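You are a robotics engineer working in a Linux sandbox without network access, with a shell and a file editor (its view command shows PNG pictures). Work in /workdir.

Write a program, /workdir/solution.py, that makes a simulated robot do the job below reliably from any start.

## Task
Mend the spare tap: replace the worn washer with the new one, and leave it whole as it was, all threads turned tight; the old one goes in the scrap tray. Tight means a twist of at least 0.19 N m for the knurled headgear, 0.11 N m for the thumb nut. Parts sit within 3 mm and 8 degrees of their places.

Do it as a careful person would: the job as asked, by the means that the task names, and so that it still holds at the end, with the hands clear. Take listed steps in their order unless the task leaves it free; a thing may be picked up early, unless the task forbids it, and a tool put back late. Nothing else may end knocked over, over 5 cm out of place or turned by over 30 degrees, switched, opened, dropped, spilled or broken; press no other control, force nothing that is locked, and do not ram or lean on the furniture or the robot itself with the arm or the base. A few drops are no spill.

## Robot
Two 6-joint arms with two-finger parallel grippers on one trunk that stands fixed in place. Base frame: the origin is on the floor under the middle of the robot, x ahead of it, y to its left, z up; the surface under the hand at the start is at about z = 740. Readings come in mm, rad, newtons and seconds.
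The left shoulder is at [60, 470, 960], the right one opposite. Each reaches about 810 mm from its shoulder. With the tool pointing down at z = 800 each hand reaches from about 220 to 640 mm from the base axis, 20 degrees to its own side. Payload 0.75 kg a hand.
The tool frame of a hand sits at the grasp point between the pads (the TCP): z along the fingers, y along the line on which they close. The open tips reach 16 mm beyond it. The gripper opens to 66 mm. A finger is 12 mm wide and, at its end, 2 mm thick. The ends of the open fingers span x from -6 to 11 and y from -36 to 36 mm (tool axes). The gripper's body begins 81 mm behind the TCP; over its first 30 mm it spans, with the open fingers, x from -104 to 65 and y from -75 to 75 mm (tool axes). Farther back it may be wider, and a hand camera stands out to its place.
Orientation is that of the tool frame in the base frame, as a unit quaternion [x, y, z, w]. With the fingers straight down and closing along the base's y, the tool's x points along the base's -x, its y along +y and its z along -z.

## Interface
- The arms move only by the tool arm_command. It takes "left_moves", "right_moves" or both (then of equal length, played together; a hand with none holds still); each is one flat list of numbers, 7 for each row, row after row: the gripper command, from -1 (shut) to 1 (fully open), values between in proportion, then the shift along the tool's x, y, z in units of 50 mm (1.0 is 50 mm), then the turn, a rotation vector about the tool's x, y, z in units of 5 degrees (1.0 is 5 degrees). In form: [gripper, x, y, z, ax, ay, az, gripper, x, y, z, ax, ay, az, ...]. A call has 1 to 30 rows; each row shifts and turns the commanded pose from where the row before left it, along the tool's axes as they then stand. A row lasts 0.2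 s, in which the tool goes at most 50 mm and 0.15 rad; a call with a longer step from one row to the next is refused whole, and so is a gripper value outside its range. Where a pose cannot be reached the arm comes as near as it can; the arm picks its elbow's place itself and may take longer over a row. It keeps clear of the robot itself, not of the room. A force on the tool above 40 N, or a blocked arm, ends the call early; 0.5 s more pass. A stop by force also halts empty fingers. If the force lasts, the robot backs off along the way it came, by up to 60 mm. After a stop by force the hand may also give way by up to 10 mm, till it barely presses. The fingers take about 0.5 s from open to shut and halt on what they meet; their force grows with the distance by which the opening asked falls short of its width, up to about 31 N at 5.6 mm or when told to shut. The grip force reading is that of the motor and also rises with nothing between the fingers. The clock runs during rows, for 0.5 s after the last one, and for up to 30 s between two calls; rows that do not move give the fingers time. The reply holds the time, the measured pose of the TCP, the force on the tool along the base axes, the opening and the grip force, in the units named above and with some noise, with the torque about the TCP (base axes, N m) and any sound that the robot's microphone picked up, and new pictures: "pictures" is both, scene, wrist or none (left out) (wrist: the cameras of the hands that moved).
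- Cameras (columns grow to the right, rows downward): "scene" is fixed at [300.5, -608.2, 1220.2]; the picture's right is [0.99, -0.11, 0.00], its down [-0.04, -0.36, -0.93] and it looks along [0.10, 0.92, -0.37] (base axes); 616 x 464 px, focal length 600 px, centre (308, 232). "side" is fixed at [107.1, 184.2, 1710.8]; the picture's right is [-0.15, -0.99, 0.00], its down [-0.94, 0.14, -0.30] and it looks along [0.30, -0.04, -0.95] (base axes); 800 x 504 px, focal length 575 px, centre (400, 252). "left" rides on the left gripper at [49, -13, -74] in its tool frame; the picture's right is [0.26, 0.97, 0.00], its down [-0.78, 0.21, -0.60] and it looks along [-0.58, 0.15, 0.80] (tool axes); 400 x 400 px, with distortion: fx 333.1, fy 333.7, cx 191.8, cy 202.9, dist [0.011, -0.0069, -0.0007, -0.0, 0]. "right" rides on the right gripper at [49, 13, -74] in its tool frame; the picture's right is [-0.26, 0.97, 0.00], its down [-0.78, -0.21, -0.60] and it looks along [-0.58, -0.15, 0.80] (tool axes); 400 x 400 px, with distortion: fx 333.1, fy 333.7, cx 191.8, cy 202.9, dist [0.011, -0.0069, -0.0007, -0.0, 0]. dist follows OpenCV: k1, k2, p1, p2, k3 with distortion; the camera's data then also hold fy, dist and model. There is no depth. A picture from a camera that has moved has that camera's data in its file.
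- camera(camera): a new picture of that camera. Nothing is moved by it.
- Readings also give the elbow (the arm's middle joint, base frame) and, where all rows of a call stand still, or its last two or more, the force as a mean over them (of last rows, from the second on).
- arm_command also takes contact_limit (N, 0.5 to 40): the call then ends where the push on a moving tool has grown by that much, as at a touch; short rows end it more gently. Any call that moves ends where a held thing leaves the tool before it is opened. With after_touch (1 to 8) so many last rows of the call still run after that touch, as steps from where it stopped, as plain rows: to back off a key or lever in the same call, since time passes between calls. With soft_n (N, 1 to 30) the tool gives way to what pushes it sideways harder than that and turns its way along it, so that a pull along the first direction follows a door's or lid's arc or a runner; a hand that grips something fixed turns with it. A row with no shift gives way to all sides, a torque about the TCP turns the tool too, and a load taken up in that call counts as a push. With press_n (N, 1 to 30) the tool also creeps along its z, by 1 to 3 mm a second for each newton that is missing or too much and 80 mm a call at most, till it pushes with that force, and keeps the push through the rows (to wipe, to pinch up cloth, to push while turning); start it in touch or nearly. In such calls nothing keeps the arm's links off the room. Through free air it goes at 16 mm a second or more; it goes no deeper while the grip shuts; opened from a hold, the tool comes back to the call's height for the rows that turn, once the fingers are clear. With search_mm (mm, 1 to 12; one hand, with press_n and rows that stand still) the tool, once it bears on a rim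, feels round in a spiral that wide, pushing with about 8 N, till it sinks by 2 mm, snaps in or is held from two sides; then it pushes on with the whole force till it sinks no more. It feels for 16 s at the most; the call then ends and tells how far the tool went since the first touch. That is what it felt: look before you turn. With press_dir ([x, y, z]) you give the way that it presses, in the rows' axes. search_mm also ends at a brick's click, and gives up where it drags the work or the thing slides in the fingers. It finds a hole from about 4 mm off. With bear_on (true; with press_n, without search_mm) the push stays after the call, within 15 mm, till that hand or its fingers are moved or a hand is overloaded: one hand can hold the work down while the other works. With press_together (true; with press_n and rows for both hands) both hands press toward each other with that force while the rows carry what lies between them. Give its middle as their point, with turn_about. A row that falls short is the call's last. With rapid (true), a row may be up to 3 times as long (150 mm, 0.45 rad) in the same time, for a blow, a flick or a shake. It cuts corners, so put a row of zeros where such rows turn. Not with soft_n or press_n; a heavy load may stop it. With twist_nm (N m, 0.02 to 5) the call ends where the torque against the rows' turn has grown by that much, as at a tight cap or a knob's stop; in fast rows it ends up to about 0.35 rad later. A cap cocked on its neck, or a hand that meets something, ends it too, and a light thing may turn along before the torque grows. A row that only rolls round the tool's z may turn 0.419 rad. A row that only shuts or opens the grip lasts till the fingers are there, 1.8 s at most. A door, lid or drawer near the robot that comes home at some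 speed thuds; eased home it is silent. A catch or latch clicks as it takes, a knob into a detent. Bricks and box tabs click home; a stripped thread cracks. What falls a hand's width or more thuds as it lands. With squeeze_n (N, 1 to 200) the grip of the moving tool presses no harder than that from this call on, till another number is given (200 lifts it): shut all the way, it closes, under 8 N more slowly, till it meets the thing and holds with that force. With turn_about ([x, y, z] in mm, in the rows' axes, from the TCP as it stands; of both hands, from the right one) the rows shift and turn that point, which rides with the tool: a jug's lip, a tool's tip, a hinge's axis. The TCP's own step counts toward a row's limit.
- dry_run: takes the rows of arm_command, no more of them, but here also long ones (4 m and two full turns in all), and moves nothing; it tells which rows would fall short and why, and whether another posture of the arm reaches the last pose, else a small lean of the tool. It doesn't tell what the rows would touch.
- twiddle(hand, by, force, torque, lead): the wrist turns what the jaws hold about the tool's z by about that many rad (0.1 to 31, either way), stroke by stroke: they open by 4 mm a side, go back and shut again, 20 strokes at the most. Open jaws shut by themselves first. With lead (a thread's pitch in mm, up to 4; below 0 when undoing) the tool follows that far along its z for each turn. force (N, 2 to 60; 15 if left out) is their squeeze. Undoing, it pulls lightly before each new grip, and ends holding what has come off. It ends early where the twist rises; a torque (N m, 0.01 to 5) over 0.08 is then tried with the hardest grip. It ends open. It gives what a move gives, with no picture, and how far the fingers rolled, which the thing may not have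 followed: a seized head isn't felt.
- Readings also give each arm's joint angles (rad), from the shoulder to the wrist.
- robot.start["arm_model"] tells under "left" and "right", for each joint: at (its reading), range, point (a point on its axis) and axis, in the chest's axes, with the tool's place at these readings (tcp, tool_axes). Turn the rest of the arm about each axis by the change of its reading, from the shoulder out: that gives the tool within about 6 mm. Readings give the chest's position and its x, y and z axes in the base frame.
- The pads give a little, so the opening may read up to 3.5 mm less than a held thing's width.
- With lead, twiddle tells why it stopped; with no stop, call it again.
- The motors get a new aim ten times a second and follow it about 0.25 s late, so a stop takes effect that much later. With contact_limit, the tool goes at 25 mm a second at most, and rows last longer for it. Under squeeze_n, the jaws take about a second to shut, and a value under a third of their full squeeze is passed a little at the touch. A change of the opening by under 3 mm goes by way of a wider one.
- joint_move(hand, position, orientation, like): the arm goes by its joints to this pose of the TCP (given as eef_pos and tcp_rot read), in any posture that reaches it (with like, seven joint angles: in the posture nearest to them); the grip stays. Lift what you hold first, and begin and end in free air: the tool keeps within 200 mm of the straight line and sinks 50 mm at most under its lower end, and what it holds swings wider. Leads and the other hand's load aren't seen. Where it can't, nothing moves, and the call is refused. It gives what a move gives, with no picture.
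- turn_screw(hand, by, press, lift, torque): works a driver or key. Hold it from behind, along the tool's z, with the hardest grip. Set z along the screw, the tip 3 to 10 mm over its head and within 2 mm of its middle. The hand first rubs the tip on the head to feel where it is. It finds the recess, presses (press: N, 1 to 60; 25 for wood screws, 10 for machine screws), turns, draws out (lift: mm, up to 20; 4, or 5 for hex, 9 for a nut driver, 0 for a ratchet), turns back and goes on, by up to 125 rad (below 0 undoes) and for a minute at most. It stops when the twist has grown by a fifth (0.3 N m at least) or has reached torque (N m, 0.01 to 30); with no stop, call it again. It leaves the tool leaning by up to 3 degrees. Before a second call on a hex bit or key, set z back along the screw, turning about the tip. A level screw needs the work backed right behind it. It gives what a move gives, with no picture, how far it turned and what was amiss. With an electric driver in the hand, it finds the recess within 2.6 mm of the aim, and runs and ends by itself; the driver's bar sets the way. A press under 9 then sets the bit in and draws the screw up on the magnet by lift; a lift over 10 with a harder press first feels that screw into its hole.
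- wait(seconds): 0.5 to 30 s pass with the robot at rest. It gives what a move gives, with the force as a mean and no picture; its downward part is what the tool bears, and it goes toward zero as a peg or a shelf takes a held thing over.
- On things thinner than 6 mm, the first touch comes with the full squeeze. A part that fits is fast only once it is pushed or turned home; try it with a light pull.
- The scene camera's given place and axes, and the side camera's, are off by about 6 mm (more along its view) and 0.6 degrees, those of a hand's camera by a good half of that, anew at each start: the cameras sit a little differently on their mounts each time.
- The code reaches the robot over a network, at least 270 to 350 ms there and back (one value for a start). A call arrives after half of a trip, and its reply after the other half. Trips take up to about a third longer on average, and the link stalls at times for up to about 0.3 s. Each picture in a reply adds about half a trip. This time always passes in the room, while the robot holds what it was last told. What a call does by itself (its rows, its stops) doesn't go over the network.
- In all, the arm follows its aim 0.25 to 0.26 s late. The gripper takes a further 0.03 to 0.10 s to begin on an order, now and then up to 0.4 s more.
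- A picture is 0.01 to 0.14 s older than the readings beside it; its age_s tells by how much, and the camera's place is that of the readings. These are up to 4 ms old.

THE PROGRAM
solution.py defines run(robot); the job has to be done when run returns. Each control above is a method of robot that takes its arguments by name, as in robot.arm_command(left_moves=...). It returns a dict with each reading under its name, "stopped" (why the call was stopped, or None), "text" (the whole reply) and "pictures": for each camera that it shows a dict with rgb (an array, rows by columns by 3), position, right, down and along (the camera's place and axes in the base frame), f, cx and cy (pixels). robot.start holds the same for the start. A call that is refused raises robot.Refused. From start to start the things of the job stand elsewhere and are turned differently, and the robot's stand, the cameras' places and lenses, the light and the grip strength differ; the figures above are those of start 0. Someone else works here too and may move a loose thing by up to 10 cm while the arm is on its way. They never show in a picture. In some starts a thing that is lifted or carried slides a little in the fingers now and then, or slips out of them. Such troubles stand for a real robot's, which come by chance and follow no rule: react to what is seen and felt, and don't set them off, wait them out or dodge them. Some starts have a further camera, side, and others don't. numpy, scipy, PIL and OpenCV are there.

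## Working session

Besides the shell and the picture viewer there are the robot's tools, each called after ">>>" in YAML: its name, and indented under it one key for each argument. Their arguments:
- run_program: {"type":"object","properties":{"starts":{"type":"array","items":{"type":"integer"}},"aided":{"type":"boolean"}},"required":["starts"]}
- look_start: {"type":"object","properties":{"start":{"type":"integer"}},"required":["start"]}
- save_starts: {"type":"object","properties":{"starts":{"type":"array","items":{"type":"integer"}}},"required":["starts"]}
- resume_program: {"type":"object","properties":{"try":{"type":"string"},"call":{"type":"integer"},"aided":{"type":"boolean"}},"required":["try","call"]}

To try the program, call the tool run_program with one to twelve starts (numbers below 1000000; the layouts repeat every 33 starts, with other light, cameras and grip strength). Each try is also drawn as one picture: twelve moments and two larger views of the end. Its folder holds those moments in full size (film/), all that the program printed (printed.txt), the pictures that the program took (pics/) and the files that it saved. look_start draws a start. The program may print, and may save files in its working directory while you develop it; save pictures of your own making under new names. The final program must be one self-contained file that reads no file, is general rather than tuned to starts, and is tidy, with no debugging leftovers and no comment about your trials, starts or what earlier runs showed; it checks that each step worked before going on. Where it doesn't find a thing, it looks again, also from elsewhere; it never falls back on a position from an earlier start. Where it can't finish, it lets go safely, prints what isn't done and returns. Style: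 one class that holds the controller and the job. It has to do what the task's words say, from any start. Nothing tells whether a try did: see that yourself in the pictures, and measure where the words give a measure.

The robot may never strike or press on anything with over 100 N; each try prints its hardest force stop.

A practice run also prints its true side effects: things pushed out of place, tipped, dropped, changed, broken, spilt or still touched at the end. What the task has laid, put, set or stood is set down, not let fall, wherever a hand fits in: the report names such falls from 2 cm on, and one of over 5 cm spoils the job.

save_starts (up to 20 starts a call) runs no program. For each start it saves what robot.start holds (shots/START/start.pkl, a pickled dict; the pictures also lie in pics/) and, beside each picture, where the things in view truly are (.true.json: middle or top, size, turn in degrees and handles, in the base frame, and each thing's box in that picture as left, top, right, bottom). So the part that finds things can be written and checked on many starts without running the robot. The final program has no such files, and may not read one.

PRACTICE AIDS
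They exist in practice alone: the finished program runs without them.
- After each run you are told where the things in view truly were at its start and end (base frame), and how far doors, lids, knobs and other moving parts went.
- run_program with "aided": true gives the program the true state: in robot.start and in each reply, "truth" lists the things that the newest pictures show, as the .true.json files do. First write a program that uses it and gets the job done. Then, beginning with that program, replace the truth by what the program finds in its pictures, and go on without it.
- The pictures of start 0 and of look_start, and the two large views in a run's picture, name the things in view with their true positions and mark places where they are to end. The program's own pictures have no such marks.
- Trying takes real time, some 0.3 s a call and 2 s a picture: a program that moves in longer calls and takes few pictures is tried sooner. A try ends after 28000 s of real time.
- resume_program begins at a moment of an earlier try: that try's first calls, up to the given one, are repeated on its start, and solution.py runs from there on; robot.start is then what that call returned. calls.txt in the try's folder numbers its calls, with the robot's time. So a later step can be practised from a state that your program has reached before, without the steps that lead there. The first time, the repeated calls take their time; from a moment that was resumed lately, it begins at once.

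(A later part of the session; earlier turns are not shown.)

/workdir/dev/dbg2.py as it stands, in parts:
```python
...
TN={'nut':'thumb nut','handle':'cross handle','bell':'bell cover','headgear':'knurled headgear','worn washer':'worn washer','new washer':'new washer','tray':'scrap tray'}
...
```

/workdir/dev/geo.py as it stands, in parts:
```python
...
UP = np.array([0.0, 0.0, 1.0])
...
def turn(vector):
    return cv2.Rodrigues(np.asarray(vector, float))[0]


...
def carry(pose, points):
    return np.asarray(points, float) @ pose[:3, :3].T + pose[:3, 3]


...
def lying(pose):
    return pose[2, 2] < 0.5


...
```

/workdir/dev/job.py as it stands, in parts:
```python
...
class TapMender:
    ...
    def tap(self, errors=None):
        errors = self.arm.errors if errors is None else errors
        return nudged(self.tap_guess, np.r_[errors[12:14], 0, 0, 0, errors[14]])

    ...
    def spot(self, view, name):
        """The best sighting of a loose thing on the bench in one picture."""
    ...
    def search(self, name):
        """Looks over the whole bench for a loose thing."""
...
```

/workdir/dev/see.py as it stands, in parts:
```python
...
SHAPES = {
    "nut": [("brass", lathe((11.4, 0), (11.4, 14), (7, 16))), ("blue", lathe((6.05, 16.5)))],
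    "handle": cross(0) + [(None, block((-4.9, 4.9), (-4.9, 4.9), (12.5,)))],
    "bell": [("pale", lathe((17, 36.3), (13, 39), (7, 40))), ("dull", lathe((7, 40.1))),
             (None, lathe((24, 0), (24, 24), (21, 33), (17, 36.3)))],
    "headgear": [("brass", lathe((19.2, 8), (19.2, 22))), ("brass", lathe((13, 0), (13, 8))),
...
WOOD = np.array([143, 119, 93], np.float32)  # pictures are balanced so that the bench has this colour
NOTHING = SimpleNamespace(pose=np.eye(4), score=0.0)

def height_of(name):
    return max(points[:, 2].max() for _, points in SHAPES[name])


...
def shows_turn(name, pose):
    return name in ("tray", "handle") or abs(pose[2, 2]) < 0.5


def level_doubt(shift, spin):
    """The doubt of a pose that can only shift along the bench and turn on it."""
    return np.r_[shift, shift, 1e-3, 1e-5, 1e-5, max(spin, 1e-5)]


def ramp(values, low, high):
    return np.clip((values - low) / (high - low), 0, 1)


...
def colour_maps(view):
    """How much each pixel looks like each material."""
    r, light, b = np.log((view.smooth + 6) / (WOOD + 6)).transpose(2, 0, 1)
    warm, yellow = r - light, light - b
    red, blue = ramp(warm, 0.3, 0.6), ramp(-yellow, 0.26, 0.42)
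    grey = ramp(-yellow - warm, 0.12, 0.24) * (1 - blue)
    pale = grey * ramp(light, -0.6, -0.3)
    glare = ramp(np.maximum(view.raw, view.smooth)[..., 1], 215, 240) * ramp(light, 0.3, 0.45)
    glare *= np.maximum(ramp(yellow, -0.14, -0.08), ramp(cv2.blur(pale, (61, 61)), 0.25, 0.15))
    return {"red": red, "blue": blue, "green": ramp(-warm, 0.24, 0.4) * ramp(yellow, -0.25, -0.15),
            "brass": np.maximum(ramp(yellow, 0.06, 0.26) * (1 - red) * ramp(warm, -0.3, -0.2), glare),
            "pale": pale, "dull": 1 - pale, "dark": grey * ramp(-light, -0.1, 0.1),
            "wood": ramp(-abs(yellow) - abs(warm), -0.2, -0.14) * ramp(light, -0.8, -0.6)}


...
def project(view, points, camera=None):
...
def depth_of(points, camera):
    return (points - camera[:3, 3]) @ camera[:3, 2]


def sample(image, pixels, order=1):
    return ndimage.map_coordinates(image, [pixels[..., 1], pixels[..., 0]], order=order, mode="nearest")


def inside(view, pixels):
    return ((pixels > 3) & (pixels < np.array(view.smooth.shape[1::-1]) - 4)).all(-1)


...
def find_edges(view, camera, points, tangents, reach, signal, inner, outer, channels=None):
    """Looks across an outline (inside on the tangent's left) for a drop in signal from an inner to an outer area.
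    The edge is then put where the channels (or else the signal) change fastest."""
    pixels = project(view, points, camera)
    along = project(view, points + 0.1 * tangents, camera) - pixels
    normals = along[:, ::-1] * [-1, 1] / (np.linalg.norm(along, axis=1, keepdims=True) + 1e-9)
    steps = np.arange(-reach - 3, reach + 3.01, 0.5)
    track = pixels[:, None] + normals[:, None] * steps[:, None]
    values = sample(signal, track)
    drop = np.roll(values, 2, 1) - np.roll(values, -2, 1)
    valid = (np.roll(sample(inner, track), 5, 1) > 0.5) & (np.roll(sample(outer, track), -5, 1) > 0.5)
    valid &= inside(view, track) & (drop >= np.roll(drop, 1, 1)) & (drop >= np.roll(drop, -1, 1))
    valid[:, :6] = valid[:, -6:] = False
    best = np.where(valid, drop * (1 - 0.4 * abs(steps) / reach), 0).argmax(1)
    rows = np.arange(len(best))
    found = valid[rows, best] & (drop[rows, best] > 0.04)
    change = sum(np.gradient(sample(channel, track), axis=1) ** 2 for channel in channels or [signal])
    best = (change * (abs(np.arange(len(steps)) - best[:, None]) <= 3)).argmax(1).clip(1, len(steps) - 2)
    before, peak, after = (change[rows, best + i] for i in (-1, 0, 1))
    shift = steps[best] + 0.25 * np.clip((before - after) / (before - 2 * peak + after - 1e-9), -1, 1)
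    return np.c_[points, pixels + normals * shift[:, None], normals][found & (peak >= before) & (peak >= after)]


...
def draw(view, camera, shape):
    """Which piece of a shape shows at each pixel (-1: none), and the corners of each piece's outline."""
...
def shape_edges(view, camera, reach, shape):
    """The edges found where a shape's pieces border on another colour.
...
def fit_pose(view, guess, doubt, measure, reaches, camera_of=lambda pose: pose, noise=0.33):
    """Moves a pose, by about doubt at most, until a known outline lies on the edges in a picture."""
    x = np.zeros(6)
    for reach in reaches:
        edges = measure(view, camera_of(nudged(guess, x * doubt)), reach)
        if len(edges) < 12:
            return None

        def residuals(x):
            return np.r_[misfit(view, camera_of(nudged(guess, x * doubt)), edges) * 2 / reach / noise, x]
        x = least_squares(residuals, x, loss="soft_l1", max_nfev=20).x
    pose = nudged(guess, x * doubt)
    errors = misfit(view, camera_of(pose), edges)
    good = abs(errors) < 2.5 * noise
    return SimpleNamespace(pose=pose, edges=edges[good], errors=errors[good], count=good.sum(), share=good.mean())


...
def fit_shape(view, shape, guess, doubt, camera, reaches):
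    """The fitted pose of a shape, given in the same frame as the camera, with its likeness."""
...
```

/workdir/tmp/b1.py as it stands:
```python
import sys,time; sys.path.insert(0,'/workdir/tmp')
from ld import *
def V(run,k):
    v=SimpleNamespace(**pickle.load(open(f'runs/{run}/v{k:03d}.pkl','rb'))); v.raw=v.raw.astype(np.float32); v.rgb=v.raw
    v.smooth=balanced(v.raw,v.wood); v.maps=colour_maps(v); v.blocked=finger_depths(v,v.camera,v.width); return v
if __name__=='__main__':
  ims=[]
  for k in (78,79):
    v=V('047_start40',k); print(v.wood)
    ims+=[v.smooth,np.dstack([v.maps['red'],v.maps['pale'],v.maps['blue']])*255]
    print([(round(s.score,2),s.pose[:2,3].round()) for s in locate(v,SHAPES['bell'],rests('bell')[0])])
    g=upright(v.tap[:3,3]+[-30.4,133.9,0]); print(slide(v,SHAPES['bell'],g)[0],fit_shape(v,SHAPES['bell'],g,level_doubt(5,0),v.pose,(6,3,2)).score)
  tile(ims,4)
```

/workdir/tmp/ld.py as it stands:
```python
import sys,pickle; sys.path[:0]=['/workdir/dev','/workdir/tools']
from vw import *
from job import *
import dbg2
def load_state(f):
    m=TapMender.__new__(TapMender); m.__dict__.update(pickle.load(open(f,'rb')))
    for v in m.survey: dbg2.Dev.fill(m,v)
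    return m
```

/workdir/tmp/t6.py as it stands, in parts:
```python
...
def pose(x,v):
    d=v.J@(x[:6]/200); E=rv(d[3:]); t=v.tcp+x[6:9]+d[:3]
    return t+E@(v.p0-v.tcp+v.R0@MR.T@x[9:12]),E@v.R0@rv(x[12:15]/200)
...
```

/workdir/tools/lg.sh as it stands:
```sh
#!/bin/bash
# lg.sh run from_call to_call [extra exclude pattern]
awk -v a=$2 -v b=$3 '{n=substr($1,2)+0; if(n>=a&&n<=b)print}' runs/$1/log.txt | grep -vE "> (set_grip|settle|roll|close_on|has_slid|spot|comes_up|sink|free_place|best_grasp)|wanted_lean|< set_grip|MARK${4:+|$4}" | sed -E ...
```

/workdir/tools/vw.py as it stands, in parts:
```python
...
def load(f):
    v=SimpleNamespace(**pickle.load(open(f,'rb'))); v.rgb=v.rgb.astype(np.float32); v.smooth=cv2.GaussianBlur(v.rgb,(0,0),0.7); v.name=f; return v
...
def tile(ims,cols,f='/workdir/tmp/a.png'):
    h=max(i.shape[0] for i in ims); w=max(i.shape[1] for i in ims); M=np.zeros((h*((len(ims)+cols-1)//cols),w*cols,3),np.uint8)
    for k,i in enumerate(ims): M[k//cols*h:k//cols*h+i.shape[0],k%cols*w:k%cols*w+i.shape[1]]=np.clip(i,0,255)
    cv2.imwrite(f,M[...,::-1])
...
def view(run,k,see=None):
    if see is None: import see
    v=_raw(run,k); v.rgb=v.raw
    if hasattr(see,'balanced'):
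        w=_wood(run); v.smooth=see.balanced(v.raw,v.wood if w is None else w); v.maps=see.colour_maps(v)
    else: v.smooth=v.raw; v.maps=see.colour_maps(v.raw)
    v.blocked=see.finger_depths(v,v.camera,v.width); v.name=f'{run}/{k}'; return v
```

```bash
cd /workdir && cat > tmp/c1.py <<'EOF'
import sys; sys.path.insert(0,'/workdir/tmp')
from b1 import *
v=V('048_start41',64)
g=v.places['bell']; shape=SHAPES['bell']
cam=np.linalg.inv(g)@v.pose
for r in (10,6,3,2): print(r,len(shape_edges(v,cam,r,shape)))
lab=draw(v,cam,shape)[0]
print(cam[:3,3])
tile([v.smooth,np.dstack([v.maps['pale'],v.maps['dull']*0,v.maps['blue']])*255,np.dstack([(lab+1)*60]*3)],3)
EOF
python tmp/c1.py
```

```text
10 7
6 7
3 5
2 5
[  4.33 -82.66 147.96]
```

View /workdir/tmp/a.png

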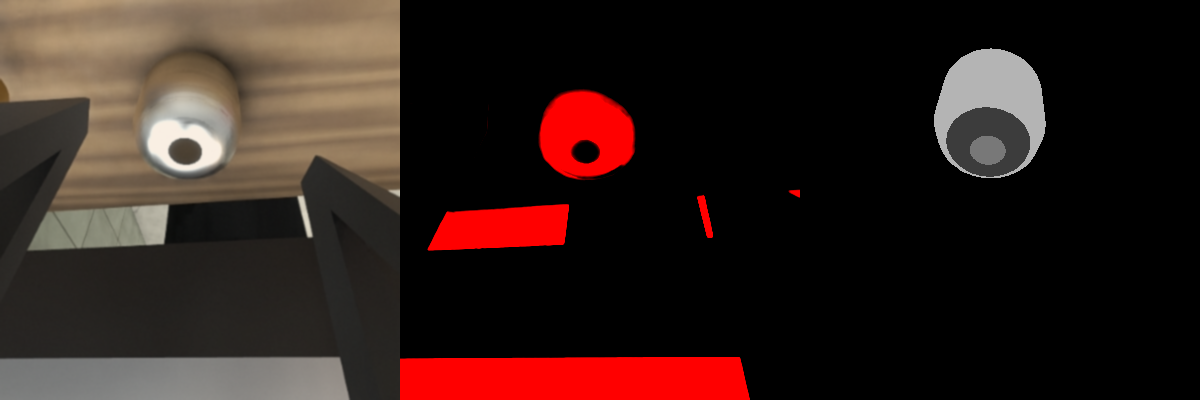

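```bash
cd /workdir && cat > tmp/fits.py <<'EOF'
import sys,glob,os; sys.path.insert(0,'/workdir/tmp')
from b1 import *
import see
from multiprocessing import Pool
from dbg2 import TN
SH=np.array([60,470])
def truth_of(v,name):
    t=[t for t in v.tr if t['name']==TN[name]]
    if not t or v.true_tap is None: return None
    t=t[0]; b=lambda p:np.arctan2(*(p[:2]-SH)[::-1])
    R=turn(UP*(b(v.tap[:3,3])-b(v.true_tap)))[:2,:2]
    return R@(np.array(t['centre'][:2])-v.true_tap[:2])+v.tap[:2,3],t
def one(a):
    run,k=a; raw=pickle.load(open(f'runs/{run}/v{k:03d}.pkl','rb')); out=[]; v=None
    for name,g in raw['places'].items():
        if name==raw['held'] or lying(g) or name not in NAMES: continue
        u=SimpleNamespace(**raw); u.smooth=u.raw
        tr=truth_of(u,name)
        if tr is None or np.linalg.norm(tr[0]-g[:2,3])>6 or tr[1]['tilt']>5: continue
        pts=carry(g,np.vstack([p for _,p in SHAPES[name]]))
        if depth_of(pts,u.pose).min()<20 or inside(u,project(u,pts)).mean()<0.95 or raw['held']: continue
        v=v or V(run,k)
        if (sample(v.blocked,project(v,pts),0)>depth_of(pts,v.pose)).mean()<0.85: continue
        res=[]
        for s in SETTINGS:
            s(); r=fit_shape(v,SHAPES[name],g,level_doubt(5,0.1*shows_turn(name,g)),v.pose,(10,6,3,2))
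            res.append((r.score,r.fit.count if r.fit else 0,*(r.pose[:2,3]-tr[0])))
        out.append((run,k,name,depth_of(g[:3,3],v.pose),np.array(res)))
    return out
def setter(x):
    def f(): see.SLACK=x
    return f
SETTINGS=[setter(3),setter(5),setter(7)]
NAMES=['bell','nut','headgear','handle','new washer']
if __name__=='__main__':
    jobs=[(os.path.basename(os.path.dirname(f)),int(f[-7:-4])) for p in ('044','048') for f in sorted(glob.glob(f'runs/{p}*/v*.pkl')) if 15<int(f[-7:-4])<66]
    with Pool(2) as P: R=[x for r in P.map(one,jobs,10) for x in r]
    pickle.dump(R,open('tmp/fits.pkl','wb'))
    for name in NAMES:
        for lo,hi in((0,200),(200,900)):
            A=np.array([r[4] for r in R if r[2]==name and lo<r[3]<hi])
            if not len(A): continue
            for i in range(A.shape[1]):
                ok=A[:,i,0]>0; e=np.hypot(A[ok,i,2],A[ok,i,3])
                print(name,lo,len(A),i,'fail',(~ok).sum(),'score p5/50',np.percentile(A[ok,i,0],[5,50]).round(2),'count',np.percentile(A[ok,i,1],[5,50]),'err',np.percentile(e,[50,90,100]).round(2))
EOF
sed -i 's/best\[:, None\]) <= 3))/best[:, None]) <= SLACK))/; s/^NOTHING = /SLACK = 3\nNOTHING = /' dev/see.py && time python tmp/fits.py
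```

```text
bell 0 39 0 fail 1 score p5/50 [0.85 0.9 ] count [34.85 40.  ] err [1.49 2.57 4.61]
bell 0 39 1 fail 1 score p5/50 [0.85 0.9 ] count [34.7 40. ] err [1.49 2.57 4.61]
bell 0 39 2 fail 1 score p5/50 [0.85 0.9 ] count [34.7 40. ] err [1.49 2.57 4.61]
bell 200 60 0 fail 8 score p5/50 [0.69 0.76] count [13.55 16.  ] err [1.32 3.08 4.55]
bell 200 60 1 fail 8 score p5/50 [0.69 0.76] count [14.55 16.  ] err [1.32 3.08 4.55]
bell 200 60 2 fail 8 score p5/50 [0.69 0.76] count [14.55 16.  ] err [1.33 3.08 4.55]
nut 0 63 0 fail 11 score p5/50 [0.12 0.19] count [12.55 33.5 ] err [1.42 2.39 3.97]
nut 0 63 1 fail 11 score p5/50 [0.09 0.19] count [11. 34.] err [1.67 3.51 6.35]
nut 0 63 2 fail 14 score p5/50 [0.08 0.42] count [11.4 53. ] err [1.58 3.69 6.19]
nut 200 116 0 fail 55 score p5/50 [0.01 0.43] count [12. 17.] err [1.53 4.89 7.79]
nut 200 116 1 fail 55 score p5/50 [0.01 0.43] count [11. 15.] err [1.87 5.13 6.49]
nut 200 116 2 fail 57 score p5/50 [0.01 0.33] count [ 9.8 14. ] err [2.16 5.31 6.24]
headgear 0 44 0 fail 0 score p5/50 [0.75 0.93] count [ 85.15 106.  ] err [1.31 2.72 3.21]
headgear 0 44 1 fail 0 score p5/50 [0.73 0.93] count [ 92.6 113.5] err [1.36 2.9  3.27]
headgear 0 44 2 fail 0 score p5/50 [0.74 0.93] count [ 90.3 108. ] err [1.35 2.95 3.29]
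headgear 200 54 0 fail 4 score p5/50 [0.51 0.76] count [13.  37.5] err [1.27 3.71 8.35]
headgear 200 54 1 fail 3 score p5/50 [0.47 0.74] count [14. 38.] err [1.74 3.9  8.44]
headgear 200 54 2 fail 3 score p5/50 [0.44 0.71] count [12.5 37. ] err [2.3  4.58 8.38]
handle 0 30 0 fail 0 score p5/50 [0.91 0.95] count [129.35 201.5 ] err [1.16 2.51 3.16]
handle 0 30 1 fail 0 score p5/50 [0.91 0.95] count [132.  200.5] err [1.17 2.51 3.07]
handle 0 30 2 fail 0 score p5/50 [0.91 0.95] count [128.9 198. ] err [1.17 2.51 3.06]
handle 200 69 0 fail 0 score p5/50 [0.53 0.8 ] count [22.4 62. ] err [1.79 3.41 6.66]
handle 200 69 1 fail 0 score p5/50 [0.5 0.8] count [31. 56.] err [1.78 3.54 4.63]
handle 200 69 2 fail 0 score p5/50 [0.48 0.79] count [22.4 60. ] err [2.18 3.92 6.17]
new washer 0 47 0 fail 0 score p5/50 [0.92 0.96] count [45.3 73. ] err [1.25 2.85 4.03]
new washer 0 47 1 fail 0 score p5/50 [0.92 0.96] count [45.6 75. ] err [1.27 2.87 4.11]
new washer 0 47 2 fail 0 score p5/50 [0.92 0.95] count [44.3 75. ] err [1.26 2.86 4.1 ]
new washer 200 108 0 fail 1 score p5/50 [0.64 0.9 ] count [19. 32.] err [1.38 2.85 4.84]
new washer 200 108 1 fail 1 score p5/50 [0.64 0.89] count [21.3 32. ] err [1.36 2.83 4.84]
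new washer 200 108 2 fail 1 score p5/50 [0.63 0.89] count [21. 31.] err [1.4  3.   7.48]
real	0m47.223s
user	1m23.235s
sys	0m4.684s
```

```bash
cd /workdir && sed -i 's/<= SLACK))/<= 3))/; /^SLACK = 3/d' dev/see.py && cat > tmp/c1.py <<'EOF'
import sys; sys.path.insert(0,'/workdir/tmp')
from b1 import *
import see
v=V('048_start41',64)
g=v.places['bell']; shape=SHAPES['bell']
cam=np.linalg.inv(g)@v.pose
f=see.find_edges
def w(view,camera,points,*a):
    r=f(view,camera,points,*a); print(len(points),len(r)); return r
see.find_edges=w
shape_edges(v,cam,10,shape)
print(project(v,g[:3,3]+UP*40))
print(v.maps['dull'][152,160:215].round(1)); print(v.smooth[152,160:215,1].round())
lab=draw(v,cam,shape)[0]; print(lab[152,160:215])
R=pickle.load(open('tmp/fits.pkl','rb'))
print([(r[0][-7:],r[1],round(r[3])) for r in R if r[2]=='bell' and r[4][0,0]==0])
EOF
python tmp/c1.py
```

```text
4 1
37 6
[187.26 150.11]
[0.  0.  0.  0.  0.  0.  0.  0.  0.  0.  0.1 0.4 0.7 0.8 0.9 1.  1.  1.  1.  1.  1.  1.  1.  1.  1.  1.  1.  1.  1.  1.  1.  1.  1.  1.  1.  1.  1.  1.  0.9 0.6 0.  0.  0.  0.  0.  0.  0.  0.  0.  0.  0.  0.  0.  0.
 0. ]
[240. 239. 239. 239. 240. 240. 239. 222. 165. 109.  85.  78.  74.  71.  69.  68.  66.  66.  65.  64.  64.  64.  65.  65.  65.  65.  65.  65.  64.  64.  65.  65.  65.  65.  66.  67.  68.  71.  75.  78.  89. 138. 210.
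 237. 239. 239. 239. 239. 240. 240. 239. 239. 239. 239. 239.]
[0 0 0 0 0 0 0 0 0 0 1 1 1 1 1 1 1 1 1 1 1 1 1 1 1 1 1 1 1 1 1 1 1 1 1 1 1 1 1 1 1 1 1 1 1 1 0 0 0 0 0 0 0 0 0]
[('start41', 29, 430), ('start41', 30, 373), ('start41', 64, 162), ('start44', 49, 445), ('start44', 55, 444), ('start44', 61, 444), ('start49', 34, 370), ('start49', 35, 373), ('start49', 38, 373)]
```

```bash
cd /workdir && cat tmp/ed.py && python - <<'EOF'
import sys; sys.path.insert(0,'tmp')
s=open('dev/see.py').read()
s=s.replace('''    return {"red": red, "blue": blue,''','''    green, near = view.smooth[..., 1], np.ones((7, 7))
    halo = cv2.dilate(1 - pale, near) * ramp((cv2.erode(green, near) + cv2.dilate(green, near)) / 2 - green, -15, 15)
    return {"red": red, "blue": blue,''')
s=s.replace('"dull": 1 - pale,','"dull": np.maximum(1 - pale, halo),')
s=s.replace("if len(edges) < 12:","if len(edges) < 8:")
open('dev/see.py','w').write(s)
s=open('tmp/fits.py').read()
s=s.replace("SETTINGS=[setter(3),setter(5),setter(7)]","SETTINGS=[setter(3)]")
open('tmp/fits.py','w').write(s)
EOF
python tmp/c1.py | head -3; python tmp/fits.py
```

```text
def sub(s,a,b,n=1):
    assert s.count(a)>=1,a
    assert n!=1 or s.count(a)==1,a
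    return s.replace(a,b)
def cut(s,a,b,new):
    assert s.count(a)==1,a
    i=s.index(a); j=s.index(b,i); return s[:i]+new+s[j:]
4 1
37 37
[187.26 150.11]
bell 0 39 0 fail 0 score p5/50 [0.86 0.93] count [31.9 40. ] err [1.48 2.54 4.6 ]
bell 200 60 0 fail 5 score p5/50 [0.81 0.87] count [15. 16.] err [1.35 3.36 3.92]
nut 0 63 0 fail 11 score p5/50 [0.12 0.19] count [12.55 33.5 ] err [1.42 2.39 3.97]
nut 200 116 0 fail 43 score p5/50 [0.01 0.19] count [ 8. 14.] err [1.91 5.18 8.2 ]
headgear 0 44 0 fail 0 score p5/50 [0.75 0.93] count [ 85.15 106.  ] err [1.31 2.72 3.21]
headgear 200 54 0 fail 1 score p5/50 [0.49 0.74] count [10. 37.] err [1.34 4.1  8.35]
handle 0 30 0 fail 0 score p5/50 [0.91 0.95] count [129.35 201.5 ] err [1.16 2.51 3.16]
handle 200 69 0 fail 0 score p5/50 [0.53 0.8 ] count [22.4 62. ] err [1.79 3.41 6.66]
new washer 0 47 0 fail 0 score p5/50 [0.92 0.96] count [45.3 73. ] err [1.25 2.85 4.03]
new washer 200 108 0 fail 1 score p5/50 [0.64 0.9 ] count [19. 32.] err [1.38 2.85 4.84]
```

```bash
cd /workdir && cat > tmp/srch.py <<'EOF'
import sys,glob,os,re; sys.path.insert(0,'/workdir/tmp')
from b1 import *
from fits import truth_of
from multiprocessing import Pool
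def one(run):
    log=open(f'runs/{run}/log.txt').read()
    a=re.search(r'EXTRA (\d+)',log); b=re.search(r'EXTRAEND (\d+)',log)
    if not a or not b: return []
    m=TapMender.__new__(TapMender); out=[]
    for k in range(int(a[1]),int(b[1])+1):
        v=V(run,k); blocked=v.blocked.copy()
        m.mounted=v.mounted; m.upset=True; m.tap=lambda v=v:v.tap
        for name in NAMES:
            tr=truth_of(v,name)
            if tr is None: continue
            m.places={n:p for n,p in v.places.items() if n!=name}; v.blocked=blocked.copy()
            t=time.process_time(); s=m.spot(v,name); t=time.process_time()-t
            mid=carry(s.pose,UP*height_of(name)/2)
            out.append((run,k,name,s.score,np.linalg.norm(mid[:2]-tr[0]),lying(s.pose),tr[1]['tilt'],s.pose[2,3]-740,tr[1]['foot_top_z'][0]-740,t))
    return out
NAMES=sys.argv[1].split(',') if len(sys.argv)>1 else ['bell','headgear','handle','new washer','tray','worn washer']
if __name__=='__main__':
    runs=[os.path.basename(d) for d in sorted(glob.glob('runs/048*'))]
    with Pool(2) as P: R=P.map(one,runs,1)
    pickle.dump(R,open('tmp/srch.pkl','wb'))
    for name in NAMES:
        print(name,'time',np.mean([x[9] for r in R for x in r if x[2]==name]).round(1))
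        for r in R:
            r=[x for x in r if x[2]==name]
            if r: print(' ',r[0][0][-2:],f'k{r[0][1]} t{r[0][6]}',' '.join(f"{x[3]:.2f}{'X' if x[4]>12 else ('L' if x[5]!=(x[6]>60) else ('h' if name=='handle' and abs(x[7]-x[8])>6 else ' '))}" if x[3]>0.3 else '  -  ' for x in r))
EOF
time python tmp/srch.py
```

```text
bell time 0.1
  41 k35 t0 0.87  0.51X   -     -     -   0.85  0.59X   -     -   0.38X
  42 k41 t0 0.86  0.86    -     -   0.85  0.88  0.88    -     -     -  
  43 k35 t0 0.85  0.84  0.71    -   0.84  0.88  0.89  0.90    -   0.36X
  44 k28 t0 0.46X 0.54X   -     -   0.82    -   0.66X   -     -   0.87 
  45 k28 t0 0.80  0.82  0.84    -   0.82    -   0.84    -     -     -  
  47 k30 t0 0.87  0.88  0.83    -   0.87    -   0.90    -     -     -  
  48 k28 t0 0.86  0.87  0.82    -   0.85    -   0.88  0.89    -     -  
  49 k34 t0 0.82  0.81  0.84    -   0.81  0.91  0.82  0.84    -   0.88 
  50 k32 t0 0.87  0.64X   -     -     -   0.92    -   0.93    -   0.49X
  51 k32 t0 0.83    -     -     -     -   0.89    -   0.91    -   0.49X
  53 k28 t0 0.47X 0.85    -     -   0.83    -     -     -     -   0.89 
headgear time 0.2
  41 k37 t0 0.85  0.92X   -  
  42 k42 t0   -   0.56  0.77  0.62  0.92 
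  43 k35 t0 0.51  0.70  0.76  0.88    -   0.89    -     -   0.65    -  
  44 k28 t0   -     -   0.44  0.89  0.93  0.92 
  45 k28 t0 0.34  0.84  0.87  0.91    -   0.92    -  
  47 k30 t119 0.87  0.87  0.82  0.77  0.58  0.89  0.43  0.81  0.77  0.46 
  48 k28 t0 0.56  0.61  0.82  0.46X 0.89  0.87    -   0.44    -  
  49 k34 t0 0.92  0.75    -   0.85X 0.93X
  50 k32 t0 0.59  0.77    -   0.70  0.67  0.71  0.67  0.45 
  51 k32 t0 0.44  0.59  0.45  0.54    -   0.55  0.67    -  
  53 k28 t0 0.56  0.66    -   0.47  0.78    -   0.68  0.33 
handle time 0.3
  41 k35 t0 0.76  0.74  0.71    -   0.76  0.83  0.79  0.89    -   0.86 
  42 k41 t0 0.62h 0.54  0.87h   -   0.91h 0.90h 0.47h 0.95h   -   0.65h
  43 k35 t28 0.82h 0.78h 0.86h 0.68h 0.74h 0.93h 0.56h 0.69h   -   0.38X
  44 k28 t0 0.61h 0.54h 0.83h   -   0.79h 0.64h 0.56  0.90h   -   0.85h
  45 k28 t0 0.88h 0.85h 0.85h 0.81h 0.69h 0.95h   -     -     -     -  
  47 k30 t0 0.85  0.81  0.88    -   0.88  0.50  0.91  0.93    -     -  
  48 k28 t0   -     -   0.49X   -   0.95h   -     -     -     -   0.96h
  49 k34 t0 0.82h 0.86h 0.84h 0.85h   -   0.95h   -     -     -     -  
  50 k32 t0 0.66h 0.61h 0.82h   -   0.85h 0.80  0.71  0.88h   -   0.52X
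  51 k32 t10 0.70    -   0.89    -   0.57  0.88    -     -     -   0.46X
  53 k28 t0 0.63  0.40  0.94h   -   0.61h 0.81h 0.60h 0.95h   -   0.49h
new washer time 0.2
  41 k35 t0 0.42X 0.58X 0.88    -   0.52X 0.94    -   0.92    -   0.53X
  42 k41 t0   -     -   0.57X   -     -   0.71X   -   0.90    -     -  
  43 k35 t0 0.90  0.69X 0.72X   -   0.51X 0.93    -   0.93  0.58X   -  
  44 k28 t0 0.88  0.57X   -     -     -   0.83    -     -     -     -  
  45 k28 t0 0.79  0.41X   -   0.80    -   0.89    -     -     -     -  
  47 k30 t0 0.42X 0.42X 0.84  0.62X 0.60X 0.42X 0.82X 0.92  0.58X 0.38X
  48 k28 t0 0.94  0.51X   -   0.61X 0.38X   -     -   0.77X   -     -  
  49 k34 t0 0.90  0.92    -   0.80X 0.59X   -     -     -   0.36X   -  
  50 k32 t0 0.50X 0.56X 0.62  0.67  0.44X 0.58X   -   0.79    -   0.62X
  51 k32 t0 0.92  0.60X 0.52X   -   0.65X 0.59X 0.49X 0.54X   -   0.57X
  53 k28 t0 0.87  0.60X   -     -   0.58X 0.92    -   0.61X   -     -  
tray time 0.3
  41 k35 t0 0.95  0.98  0.36X 0.97  0.33X 0.96  0.49X 0.35X 0.97 
  42 k41 t0 0.92  0.97  0.32X 0.97  0.54X 0.85    -   0.31X 0.97 
  43 k35 t0 0.93  0.96  0.61X 0.54X 0.39X 0.93  0.44X 0.35X 0.91 
  44 k28 t0 0.94  0.97  0.31X 0.96  0.70X 0.93  0.48X 0.33X 0.83X
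  45 k28 t0 0.95  0.97    -   0.54X 0.41X 0.92  0.37X 0.35X 0.93 
  47 k30 t0 0.94  0.97    -   0.44X   -   0.92  0.38X 0.33X 0.87 
  48 k28 t0 0.95  0.98  0.36X 0.98    -   0.95  0.55X 0.37X 0.88 
  49 k34 t0 0.96  0.96  0.34X 0.97  0.66X 0.96  0.55X 0.33X 0.91 
  50 k32 t0 0.95  0.98    -   0.97  0.59X 0.94  0.55X 0.38X 0.95 
  51 k32 t0 0.95  0.97  0.48X 0.96  0.40X 0.94  0.50X 0.37X 0.97 
  53 k28 t0 0.95  0.97    -   0.96  0.65X 0.90  0.53X 0.34X 0.89 
worn washer time 0.2
  41 k35 t0 0.98  0.96    -   0.97  0.64X
  42 k41 t0 0.96  0.93    -   0.98  0.81  0.97 
  43 k35 t63 0.83    -     -   0.84  0.79 
  44 k28 t0 0.95  0.92    -   0.93  0.96  0.95  0.96 
  45 k28 t0 0.96  0.97  0.96  0.97 
  47 k30 t0 0.97  0.98  0.97  0.98 
  48 k28 t0 0.97  0.97    -     -   0.98  0.99 
  49 k34 t0 0.96  0.95    -   0.97  0.97  0.97  0.76X
  50 k32 t0 0.95  0.94    -   0.98  0.98 
  51 k32 t0 0.95  0.96    -   0.97  0.98 
  53 k28 t0 0.96  0.92    -   0.93  0.97  0.97  0.98 
real	1m11.588s
user	2m8.884s
sys	0m0.646s
```

```bash
cd /workdir && python - <<'EOF'
import pickle
R=pickle.load(open('tmp/srch.pkl','rb'))
for r in R:
    for x in r:
        if x[3]>0.75 and x[4]>12: print(x[:3],round(x[3],2),round(x[4]),x[5:7])
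print([(round(x[7],1),round(x[8],1)) for r in R for x in r if x[2]=='handle' and x[3]>0.9])
EOF
cat > tmp/c2.py <<'EOF'
import sys; sys.path.insert(0,'/workdir/tmp')
from b1 import *
ims=[]
for a in sys.argv[1:]:
    run,k,name=a.split(':'); v=V(run,int(k)); m=TapMender.__new__(TapMender)
    m.mounted=v.mounted; m.upset=True; m.tap=lambda v=v:v.tap; m.places={n:p for n,p in v.places.items() if n!=name}; m.false_leads=[]
    s=m.spot(v,name); im=v.smooth.clip(0,255).astype(np.uint8).copy(); cam=np.linalg.inv(s.pose)@v.pose
    for h in draw(v,cam,SHAPES[name])[1].values(): cv2.polylines(im,[np.rint(project(v,h,cam)*16).astype(np.int32)],True,(0,255,255),1,cv2.LINE_AA,4)
    cv2.putText(im,f'{run[-2:]} {k} {name} {s.score:.2f}',(3,14),0,0.5,(255,255,255),1); ims.append(im)
tile(ims,4)
EOF
python tmp/c2.py 048_start41:38:headgear 048_start41:42:headgear 048_start49:39:headgear 048_start49:40:headgear "048_start47:36:new washer" "048_start48:35:new washer" "048_start49:37:new washer" 048_start44:37:tray
```

```text
('048_start41', 42, 'headgear') 0.92 18 (np.True_, 0)
('048_start44', 37, 'tray') 0.83 26 (np.False_, 0)
('048_start47', 36, 'new washer') 0.82 234 (np.True_, 0)
('048_start48', 35, 'new washer') 0.77 280 (np.False_, 0)
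('048_start49', 37, 'new washer') 0.8 155 (np.True_, 0)
('048_start49', 39, 'headgear') 0.85 19 (np.True_, 0)
('048_start49', 41, 'headgear') 0.93 21 (np.True_, 0)
('048_start49', 43, 'worn washer') 0.76 15 (np.True_, 0)
[(np.float64(0.0), 16.0), (np.float64(0.0), 16.0), (np.float64(0.0), 16.0), (np.float64(0.0), -8.0), (np.float64(0.0), 16.0), (np.float64(-0.0), 0.0), (np.float64(-0.0), 0.0), (np.float64(0.0), 16.0), (np.float64(0.0), 16.0), (np.float64(0.0), 16.0), (np.float64(0.0), 16.0), (np.float64(0.0), 16.0)]
```

View /workdir/tmp/a.png

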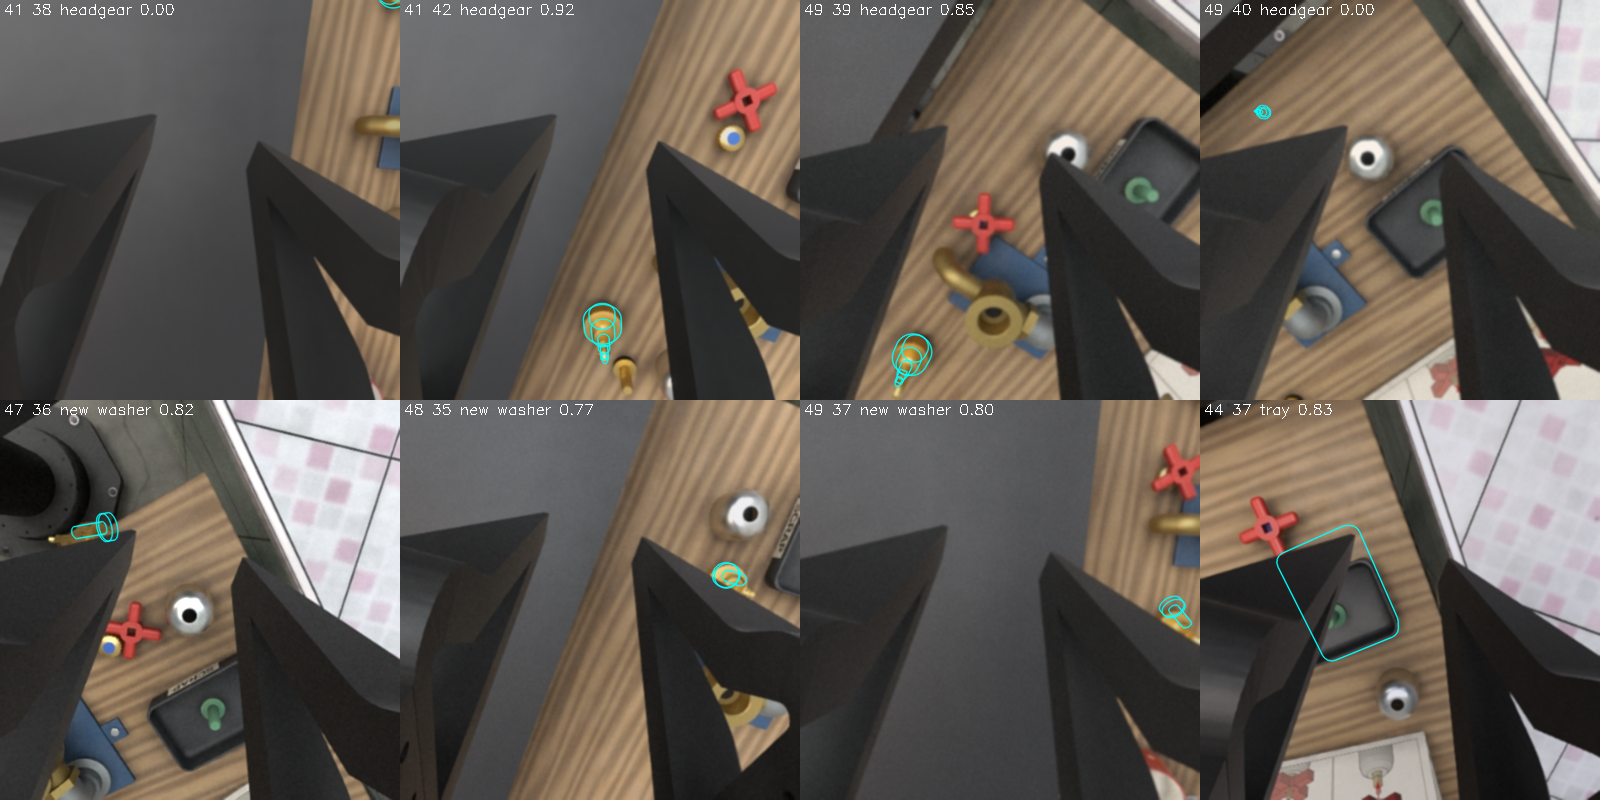

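```bash
cd /workdir && cat > tmp/hist.py <<'EOF'
import sys,glob,pickle,numpy as np
sys.path.insert(0,'/workdir/dev')
for run in sys.argv[1:]:
    last={}
    print(run)
    for f in sorted(glob.glob(f'runs/{run}/v*.pkl')):
        v=pickle.load(open(f,'rb'))
        for t in v['tr']:
            if t['name'] in('thumb nut','cross handle','bell cover','knurled headgear','worn washer','new washer','scrap tray'):
                p=np.r_[t['centre'][:2],t['foot_top_z'][0]-740]
                if t['name'] in last and np.abs(last[t['name']]-p).max()>4 and (v['held'] is None or v['held'] not in t['name']): print('  ',f[-7:-4],'held',v['held'],t['name'],last[t['name']],'->',p,'t',t['tilt'])
                last[t['name']]=p
EOF
python tmp/hist.py 048_start41 048_start47 048_start43 | grep -E "048|nut|handle"
```

```text
048_start41
   019 held None thumb nut [241. 154. 168.] -> [289. 234.   0.] t 0
   021 held None cross handle [243. 152. 183.] -> [290. 234.  16.] t 0
   026 held None cross handle [290. 234.  16.] -> [287. 270.   0.] t 0
048_start47
   019 held None thumb nut [359. 112. 167.] -> [375. 203.   0.] t 0
   021 held None cross handle [361. 112. 178.] -> [377. 202.  16.] t 0
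   024 held None cross handle [377. 202.  16.] -> [376. 233.   0.] t 0
048_start43
   019 held None thumb nut [274. 159. 169.] -> [333. 227.   0.] t 0
   021 held None cross handle [275. 161. 182.] -> [333. 226.  16.] t 0
   026 held None cross handle [333. 226.  16.] -> [313. 232.  -8.] t 28
   075 held None cross handle [276. 158. 160.] -> [347. 221.  -2.] t 28
   087 held None cross handle [273. 158. 168.] -> [358. 224.   0.] t 21
   098 held None cross handle [294. 283. 170.] -> [308. 230.  -3.] t 20
   110 held None cross handle [296. 283. 168.] -> [320. 229.   0.] t 28
   113 held None cross handle [320. 229.   0.] -> [279. 295.   0.] t 0
   126 held None cross handle [299. 284. 168.] -> [334. 226.  16.] t 0
   134 held None cross handle [386.  99. 168.] -> [386. 100. 124.] t 0
   140 held None thumb nut [387. 100. 166.] -> [386. 100. 137.] t 0
```

```bash
cd /workdir && tools/lg.sh 048_start47 296 356 "trim|look_at_load" | head -90
```

```text
297 move [0.29 -0.3 3.62] <[3.88 -3.24 114.9] y-45> j0.06 F[0.5 -0.3 -2.6] Mz -0.03 w 29.7
297 > inspect new washer
298 move [-0.31 1.29 -0.24] <[4.17 -4.45 125.24] y-45> j0.06 F[3.1 -3. -0.9] Mz 0.04 w 29.7
299 move [0.73 1.97 2.09] <[-4.12 9.54 122.91] y-74> j-0.45 F[3.9 -4.5 -1.1] Mz 0.07 w 29.7
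300 look 45 new washer [1. -1.] z58.0 y-36.0 t0
300 > recentre view45
300 < recentre tap [435.82 95.43]
300 < inspect {pose=<[0. 0. 58.] y-0 l[0. 0.]> score=1.00 rise=0} 
300 > put_on headgear
300 > fetch headgear
300 > approach headgear
301 < best_grasp <[-147.3 151.1 31.74] y-121 l[4.5 7.52]> 
302 move [-1.75 -0.11 -3.74] <[-143.13 155.5 128.75] y-120> j-1.08 F[0.7 -0.6 -1.1] Mz 0.12 w 65.7
303 move [-1.53 0.85 -3.2] <[-143.35 154.49 101.47] y-121> j-1.06 F[1.8 -0.3 0.1] Mz -0.08 w 65.7
304 look 46 headgear [-159.2 133.] z-32.0 y4.0 t119
304 > stayed headgear view46
304 < spot {pose=<[-139.84 162.35 25.58] y-125 l[-31.63 -44.48]> score=0.88} 
304 < stayed True 
304 < approach <[-445.78 -95.43 -729.06] y0 l[56.6 0.]> 
307 move [-0.87 -0.28 -1.11] <[-146.76 151.66 108.85] y-126> j-1.14 F[0.7 0.1 -1.3] Mz -0.05 w 51.5
308 move [0.45 0.5 -1.36] <[-148.09 150.9 33.1] y-125> j-1.05 F[-1.4 0.5 0.5] Mz 0.04 w 51.5
309 look 47 headgear [-159.2 133.] z-32.0 y4.0 t119
312 < close_on in_hand [11.57 -0.59 7.7] tilt [-56.64 -0.1] part <[-140.55 162.5 25.59] y-123 l[-29.8 -45.72]> w 37.0 
313 look 48 headgear [-159.2 133.] z-31.0 y4.0 t119
314 move [0.79 -0.28 0.84] <[-147.74 151.86 55.53] y-123> j-1.02 F[0.4 -0.5 -4.3] Mz 0.05 w 37.0
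315 look 49 headgear [-160.1 134.] z-7.0 y4.0 t119
315 X put_on the headgear needs a better grip
316 look 50 headgear [-160.1 134.] z-7.0 y4.0 t119
316 > recover headgear
316 > back_off
317 look 51 headgear [-160.1 134.] z-7.0 y4.0 t119
318 move [-0.03 -0.66 -0.09] <[-147.7 152.51 135.09] y-123> j-1.10 F[1.3 -0.7 -3.] Mz 0.06 w 37.0
318 > put_on headgear
318 > set_aside
318 > stand_on_bench
318 < free_place (array([310., 160., 740.]), np.float64(-2.2014911539511095)) 
318 > look_past [310. 160. 740.] -2.20
319 move [1.64 -0.06 0.5] <[-163.72 150.28 169.52] y-126> j-1.45 F[-0.3 -0.1 -2.4] Mz 0.02 w 37.0
320 look 52 headgear [-179.2 129.1] z120.0 y-15.0 t104
320 < look_past view52 
320 > stand [310. 160. 740.] -2.20
321 move [0.02 -0.1 -0.06] <[-127.45 61.88 135.04] y-126> j-2.10 F[0.4 -0.5 -1.2] Mz -0.09 w 37.0
322 move [-1.22 0.94 0.05] <[-126.26 60.89 59.74] y-126> j-2.29 F[1.3 -0.8 -1.9] Mz -0.05 w 37.0
322 > let_down [310. 160. 740.] -2.20
323 move [-2.75 0.99 -0.2] <[-124.81 60.87 33.99] y-126> j-2.36 F[3.4 -2.5 -2.8] Mz -0.07 w 37.0
324 move [-0.12 -0.05 1.09] <[-127.29 61.87 28.71] y-126> j-2.37 F[-2. 0.4 -1.3] Mz 0.06 w 37.0
325 move [-0.23 -0.63 1.31] <[-127.18 62.41 24.98] y-126> j-2.37 F[-2.7 2.5 -1.2] Mz 0.08 w 37.0
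326 move [-1.98 1.12 -1.98] <[-125.48 60.79 24.79] y-126> j-2.38 F[-1. 1.3 2.3] Mz -0.14 w 37.0
326 < sink 1.98 
328 move [-0.67 0.38 1.31] <[-124.81 60.44 53.48] y-126> j-2.31 F[2. -1.4 -3.4] Mz -0.01 w 51.8
328 > fetch headgear
328 > approach headgear
329 < best_grasp <[-123.38 63.27 22.] y-21 l[0. 0.]> 
330 move [-0.72 0.65 -0.25] <[-123.81 59.82 125.26] y-126> j-2.14 F[-1.4 1.3 -2.3] Mz 0.06 w 66.0
332 move [-2.74 1.48 -1.02] <[-134.67 67.21 126.02] y-21> j0.60 F[3.1 -3.3 -0.5] Mz -0.05 w 66.0
333 move [0.66 -0.9 -0.39] <[-138.05 69.52 87.39] y-21> j0.61 F[-0.4 1.8 -0.2] Mz -0.04 w 66.0
334 look 53 headgear [-158.9 17.] z-32.0 y-4.0 t119
334 > stayed headgear view53
334 < spot {pose=<[-143.98 29.96 -0.] y0 l[0. 0.]> score=0.74} 
334 < stayed False 
334 < best_grasp <[-144.48 29.92 22.] y-176 l[0. 0.]> 
335 move [0.97 -1.12 1.72] <[-138.99 70.63 123.28] y-21> j0.61 F[-0.9 0.1 0.] Mz -0.07 w 66.0
336 move [-0.79 -0.45 0.4] <[-128.7 31.39 124.6] y-176> j-2.07 F[2.4 -1.7 0.2] Mz -0.09 w 66.0
337 move [-0.01 0.8 -1.41] <[-129.5 30.15 88.41] y-176> j-2.06 F[1.1 -2.1 0.2] Mz 0.03 w 66.0
338 look 54 headgear [-158.9 17.] z-32.0 y-4.0 t119
338 > stayed headgear view54
338 < spot {pose=<[-136.44 42.55 25.58] y-130 l[-35.05 -41.84]> score=0.88} 
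338 < stayed False 
338 < best_grasp <[-144.1 33.41 31.93] y-130 l[0. 0.]> 
339 move [-0.39 0.34 2.01] <[-129.12 29.8 122.99] y-176> j-2.06 F[2.7 -3.2 -1.6] Mz -0.01 w 66.0
340 move [1.5 0.69 1.1] <[-135.92 44.21 123.9] y-130> j-1.27 F[1. -2. -1.] Mz 0.04 w 66.0
341 move [-0.53 -0.11 -0.68] <[-133.93 45.04 97.61] y-130> j-1.26 F[1.7 -1.1 -0.4] Mz 0.04 w 66.0
342 look 55 headgear [-158.9 17.] z-32.0 y-4.0 t119
342 > stayed headgear view55
342 < spot {pose=<[-136.68 43.07 25.58] y-129 l[-34.37 -42.4]> score=0.88} 
342 < stayed True 
342 < approach <[-445.5 -95.43 -730.57] y-0 l[54.58 -0.]> 
344 move [-0.13 -0.84 -0.07] <[-144.1 34.65 108.] y-129> j-1.21 F[1.2 -1.1 0.2] Mz -0.05 w 51.8
345 move [0.4 -0.79 -0.99] <[-144.57 34.58 32.93] y-129> j-1.22 F[-1. 1.6 1.3] Mz 0.02 w 51.8
346 look 56 headgear [-158.9 17.] z-32.0 y-4.0 t119
351 < close_on in_hand [11.77 -1.58 7.06] tilt [-54.6 0.19] part <[-137.39 43.52 25.59] y-127 l[-32.69 -43.71]> w 37.3 
352 look 57 headgear [-157.9 16.] z-31.0 y-6.0 t118
353 move [0.08 -0.51 3.] <[-143.35 33.69 54.61] y-127> j-1.18 F[2.5 -3. -3.2] Mz -0.04 w 37.3
354 look 58 headgear [-157.9 17.] z-9.0 y-5.0 t119
354 X put_on the headgear needs a better grip
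355 look 59 headgear [-157.9 17.] z-9.0 y-5.0 t119
355 > recover headgear
355 > back_off
356 look 60 headgear [-157.9 17.] z-9.0 y-5.0 t119
```

```bash
cd /workdir && python - <<'EOF'
import sys; sys.path.insert(0,'/workdir/tmp')
from b1 import *
ims=[cv2.imread(f'runs/048_start47/o{k:03d}.jpg')[...,::-1] for k in (46,47,53,54,55)]
ims=[cv2.resize(i,(500,500)) for i in ims]
ims.append(cv2.resize(V('048_start47',52).smooth.clip(0,255).astype(np.uint8),(500,500)))
tile(ims,3)
print([t for t in V('048_start47',55).tr if 'head' in t['name']])
EOF
python tmp/hist.py $(ls runs | grep ^044) | grep -E "044|nut|handle" | grep -vE "\-> \[[0-9. ]* (16|124|137)\.\]|16[0-9]\.\] ->"; tools/lg.sh 048_start41 125 150 "trim" | head -50
```

```text
[{'name': 'knurled headgear', 'centre': [277.0, 116.0, 750.0], 'size': [38.0, 38.0, 76.0], 'yaw': -4.0, 'tilt': 119, 'foot_top_z': [708.0, 791.0]}]
044_start31
044_start40
044_start46
   024 held None thumb nut [273. 198. 170.] -> [359. 230.   0.] t 0
   044 held None knurled headgear [436. 101. 114.] -> [436. 100.  70.] t 0
044_start55
   019 held None thumb nut [303. 174. 170.] -> [337. 258.   0.] t 0
044_start62
044_start63
044_start65
   019 held None thumb nut [249. 228. 170.] -> [302. 304.   0.] t 0
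044_start75
   025 held None thumb nut [228. 243. 170.] -> [312. 279.   0.] t 0
044_start77
044_start84
   044 held None knurled headgear [334. 100. 119.] -> [336. 100.  70.] t 0
044_start88
044_start93
   019 held None thumb nut [228. 165. 171.] -> [292. 230.   0.] t 0
125 move [0.66 -0.7 5.18] <[0.15 -1.45 105.55] y-52> j-0.00 F[1.5 -2.6 -2.8] Mz 0.05 w 46.9
126 move [-0.51 0.24 3.72] <[1.26 -2.39 119.67] y-52> j-0.00 F[5.6 -6.1 -2.6] Mz -0.03 w 46.9
127 move [-0.85 0.56 2.47] <[1.54 -2.65 133.6] y-52> j-0.00 F[5.7 -5.9 -0.4] Mz -0.04 w 46.9
127 > set_aside
127 > stand_on_bench
127 < free_place (array([355., -5., 740.]), np.float64(-2.0623696491301557)) 
127 > look_past [355. -5. 740.] -2.06
128 move [-0.11 -0.43 1.48] <[1.68 -2.26 186.7] y-52> j-0.00 F[3.6 -5.7 -0.3] Mz 0.0 w 46.9
129 move [1.22 -0.55 0.8] <[-42.34 -36.53 187.39] y-118> j-1.04 F[1.2 -3.9 -0.2] Mz 0.12 w 46.9
129 > look_at_load
130 look 22 bell [-41.1 -35.1] z167.0 y-156.0 t1
130 < look_at_load view22 in_hand [1.99 0.78 20.08]
130 < look_past view22 
130 > stand [355. -5. 740.] -2.06
131 move [1.18 0.44 0.44] <[6.59 -114.47 187.74] y-118> j-1.04 F[0.1 -0.1 0.1] Mz 0.02 w 46.9
132 move [0.44 -3.26 -1.52] <[7.41 -110.76 56.6] y-118> j-1.05 F[-4. 6.5 -0.4] Mz -0.1 w 46.9
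132 > let_down [355. -5. 740.] -2.06
133 move [-0.25 -1.19 -1.02] <[8.08 -112.85 30.09] y-118> j-1.05 F[-4.6 6.6 0.6] Mz -0.07 w 46.9
136 < sink 2.05 
138 move [-0.4 -0.99 2.77] <[8.98 -113.61 47.26] y-118> j-1.05 F[1.5 -3.2 -1.5] Mz 0.0 w 65.8
138 > take_off headgear
138 > take_from_tap headgear
138 > inspect headgear
139 move [-0.45 0.2 4.41] <[9.43 -113.82 169.59] y-118> j-1.05 F[5.4 -9.2 0.4] Mz -0.07 w 65.8
140 move [2.17 0.9 -2.83] <[-4.18 10.99 176.83] y-81> j-0.51 F[-0.5 -0.8 -0.3] Mz 0.01 w 65.8
141 look 23 headgear [0. 0.] z70.0 y-90.0 t0
141 > recentre view23
141 < recentre tap [345.67 107.53]
141 < inspect {pose=<[0.13 -0.03 68.75] y-0 l[0. -0.]> score=0.45 rise=-1.25} 
141 > unscrew headgear 0
141 > reach_for headgear 70 -3.52
143 move [1.09 -0.49 -2.16] <[-1.53 0.65 176.16] y158> j-2.61 F[-0.9 0.6 -0.2] Mz 0.05 w 51.8
144 move [0.24 0.16 -2.94] <[-0.71 0.05 125.94] y158> j-2.62 F[0.7 -1.3 -1.6] Mz -0.12 w 51.8
145 move [-0.07 0.15 -1.65] <[-0.42 0.08 99.65] y158> j-2.62 F[0.1 0. 0.] Mz -0.02 w 51.8
149 > regrip headgear 70 -2.62
```

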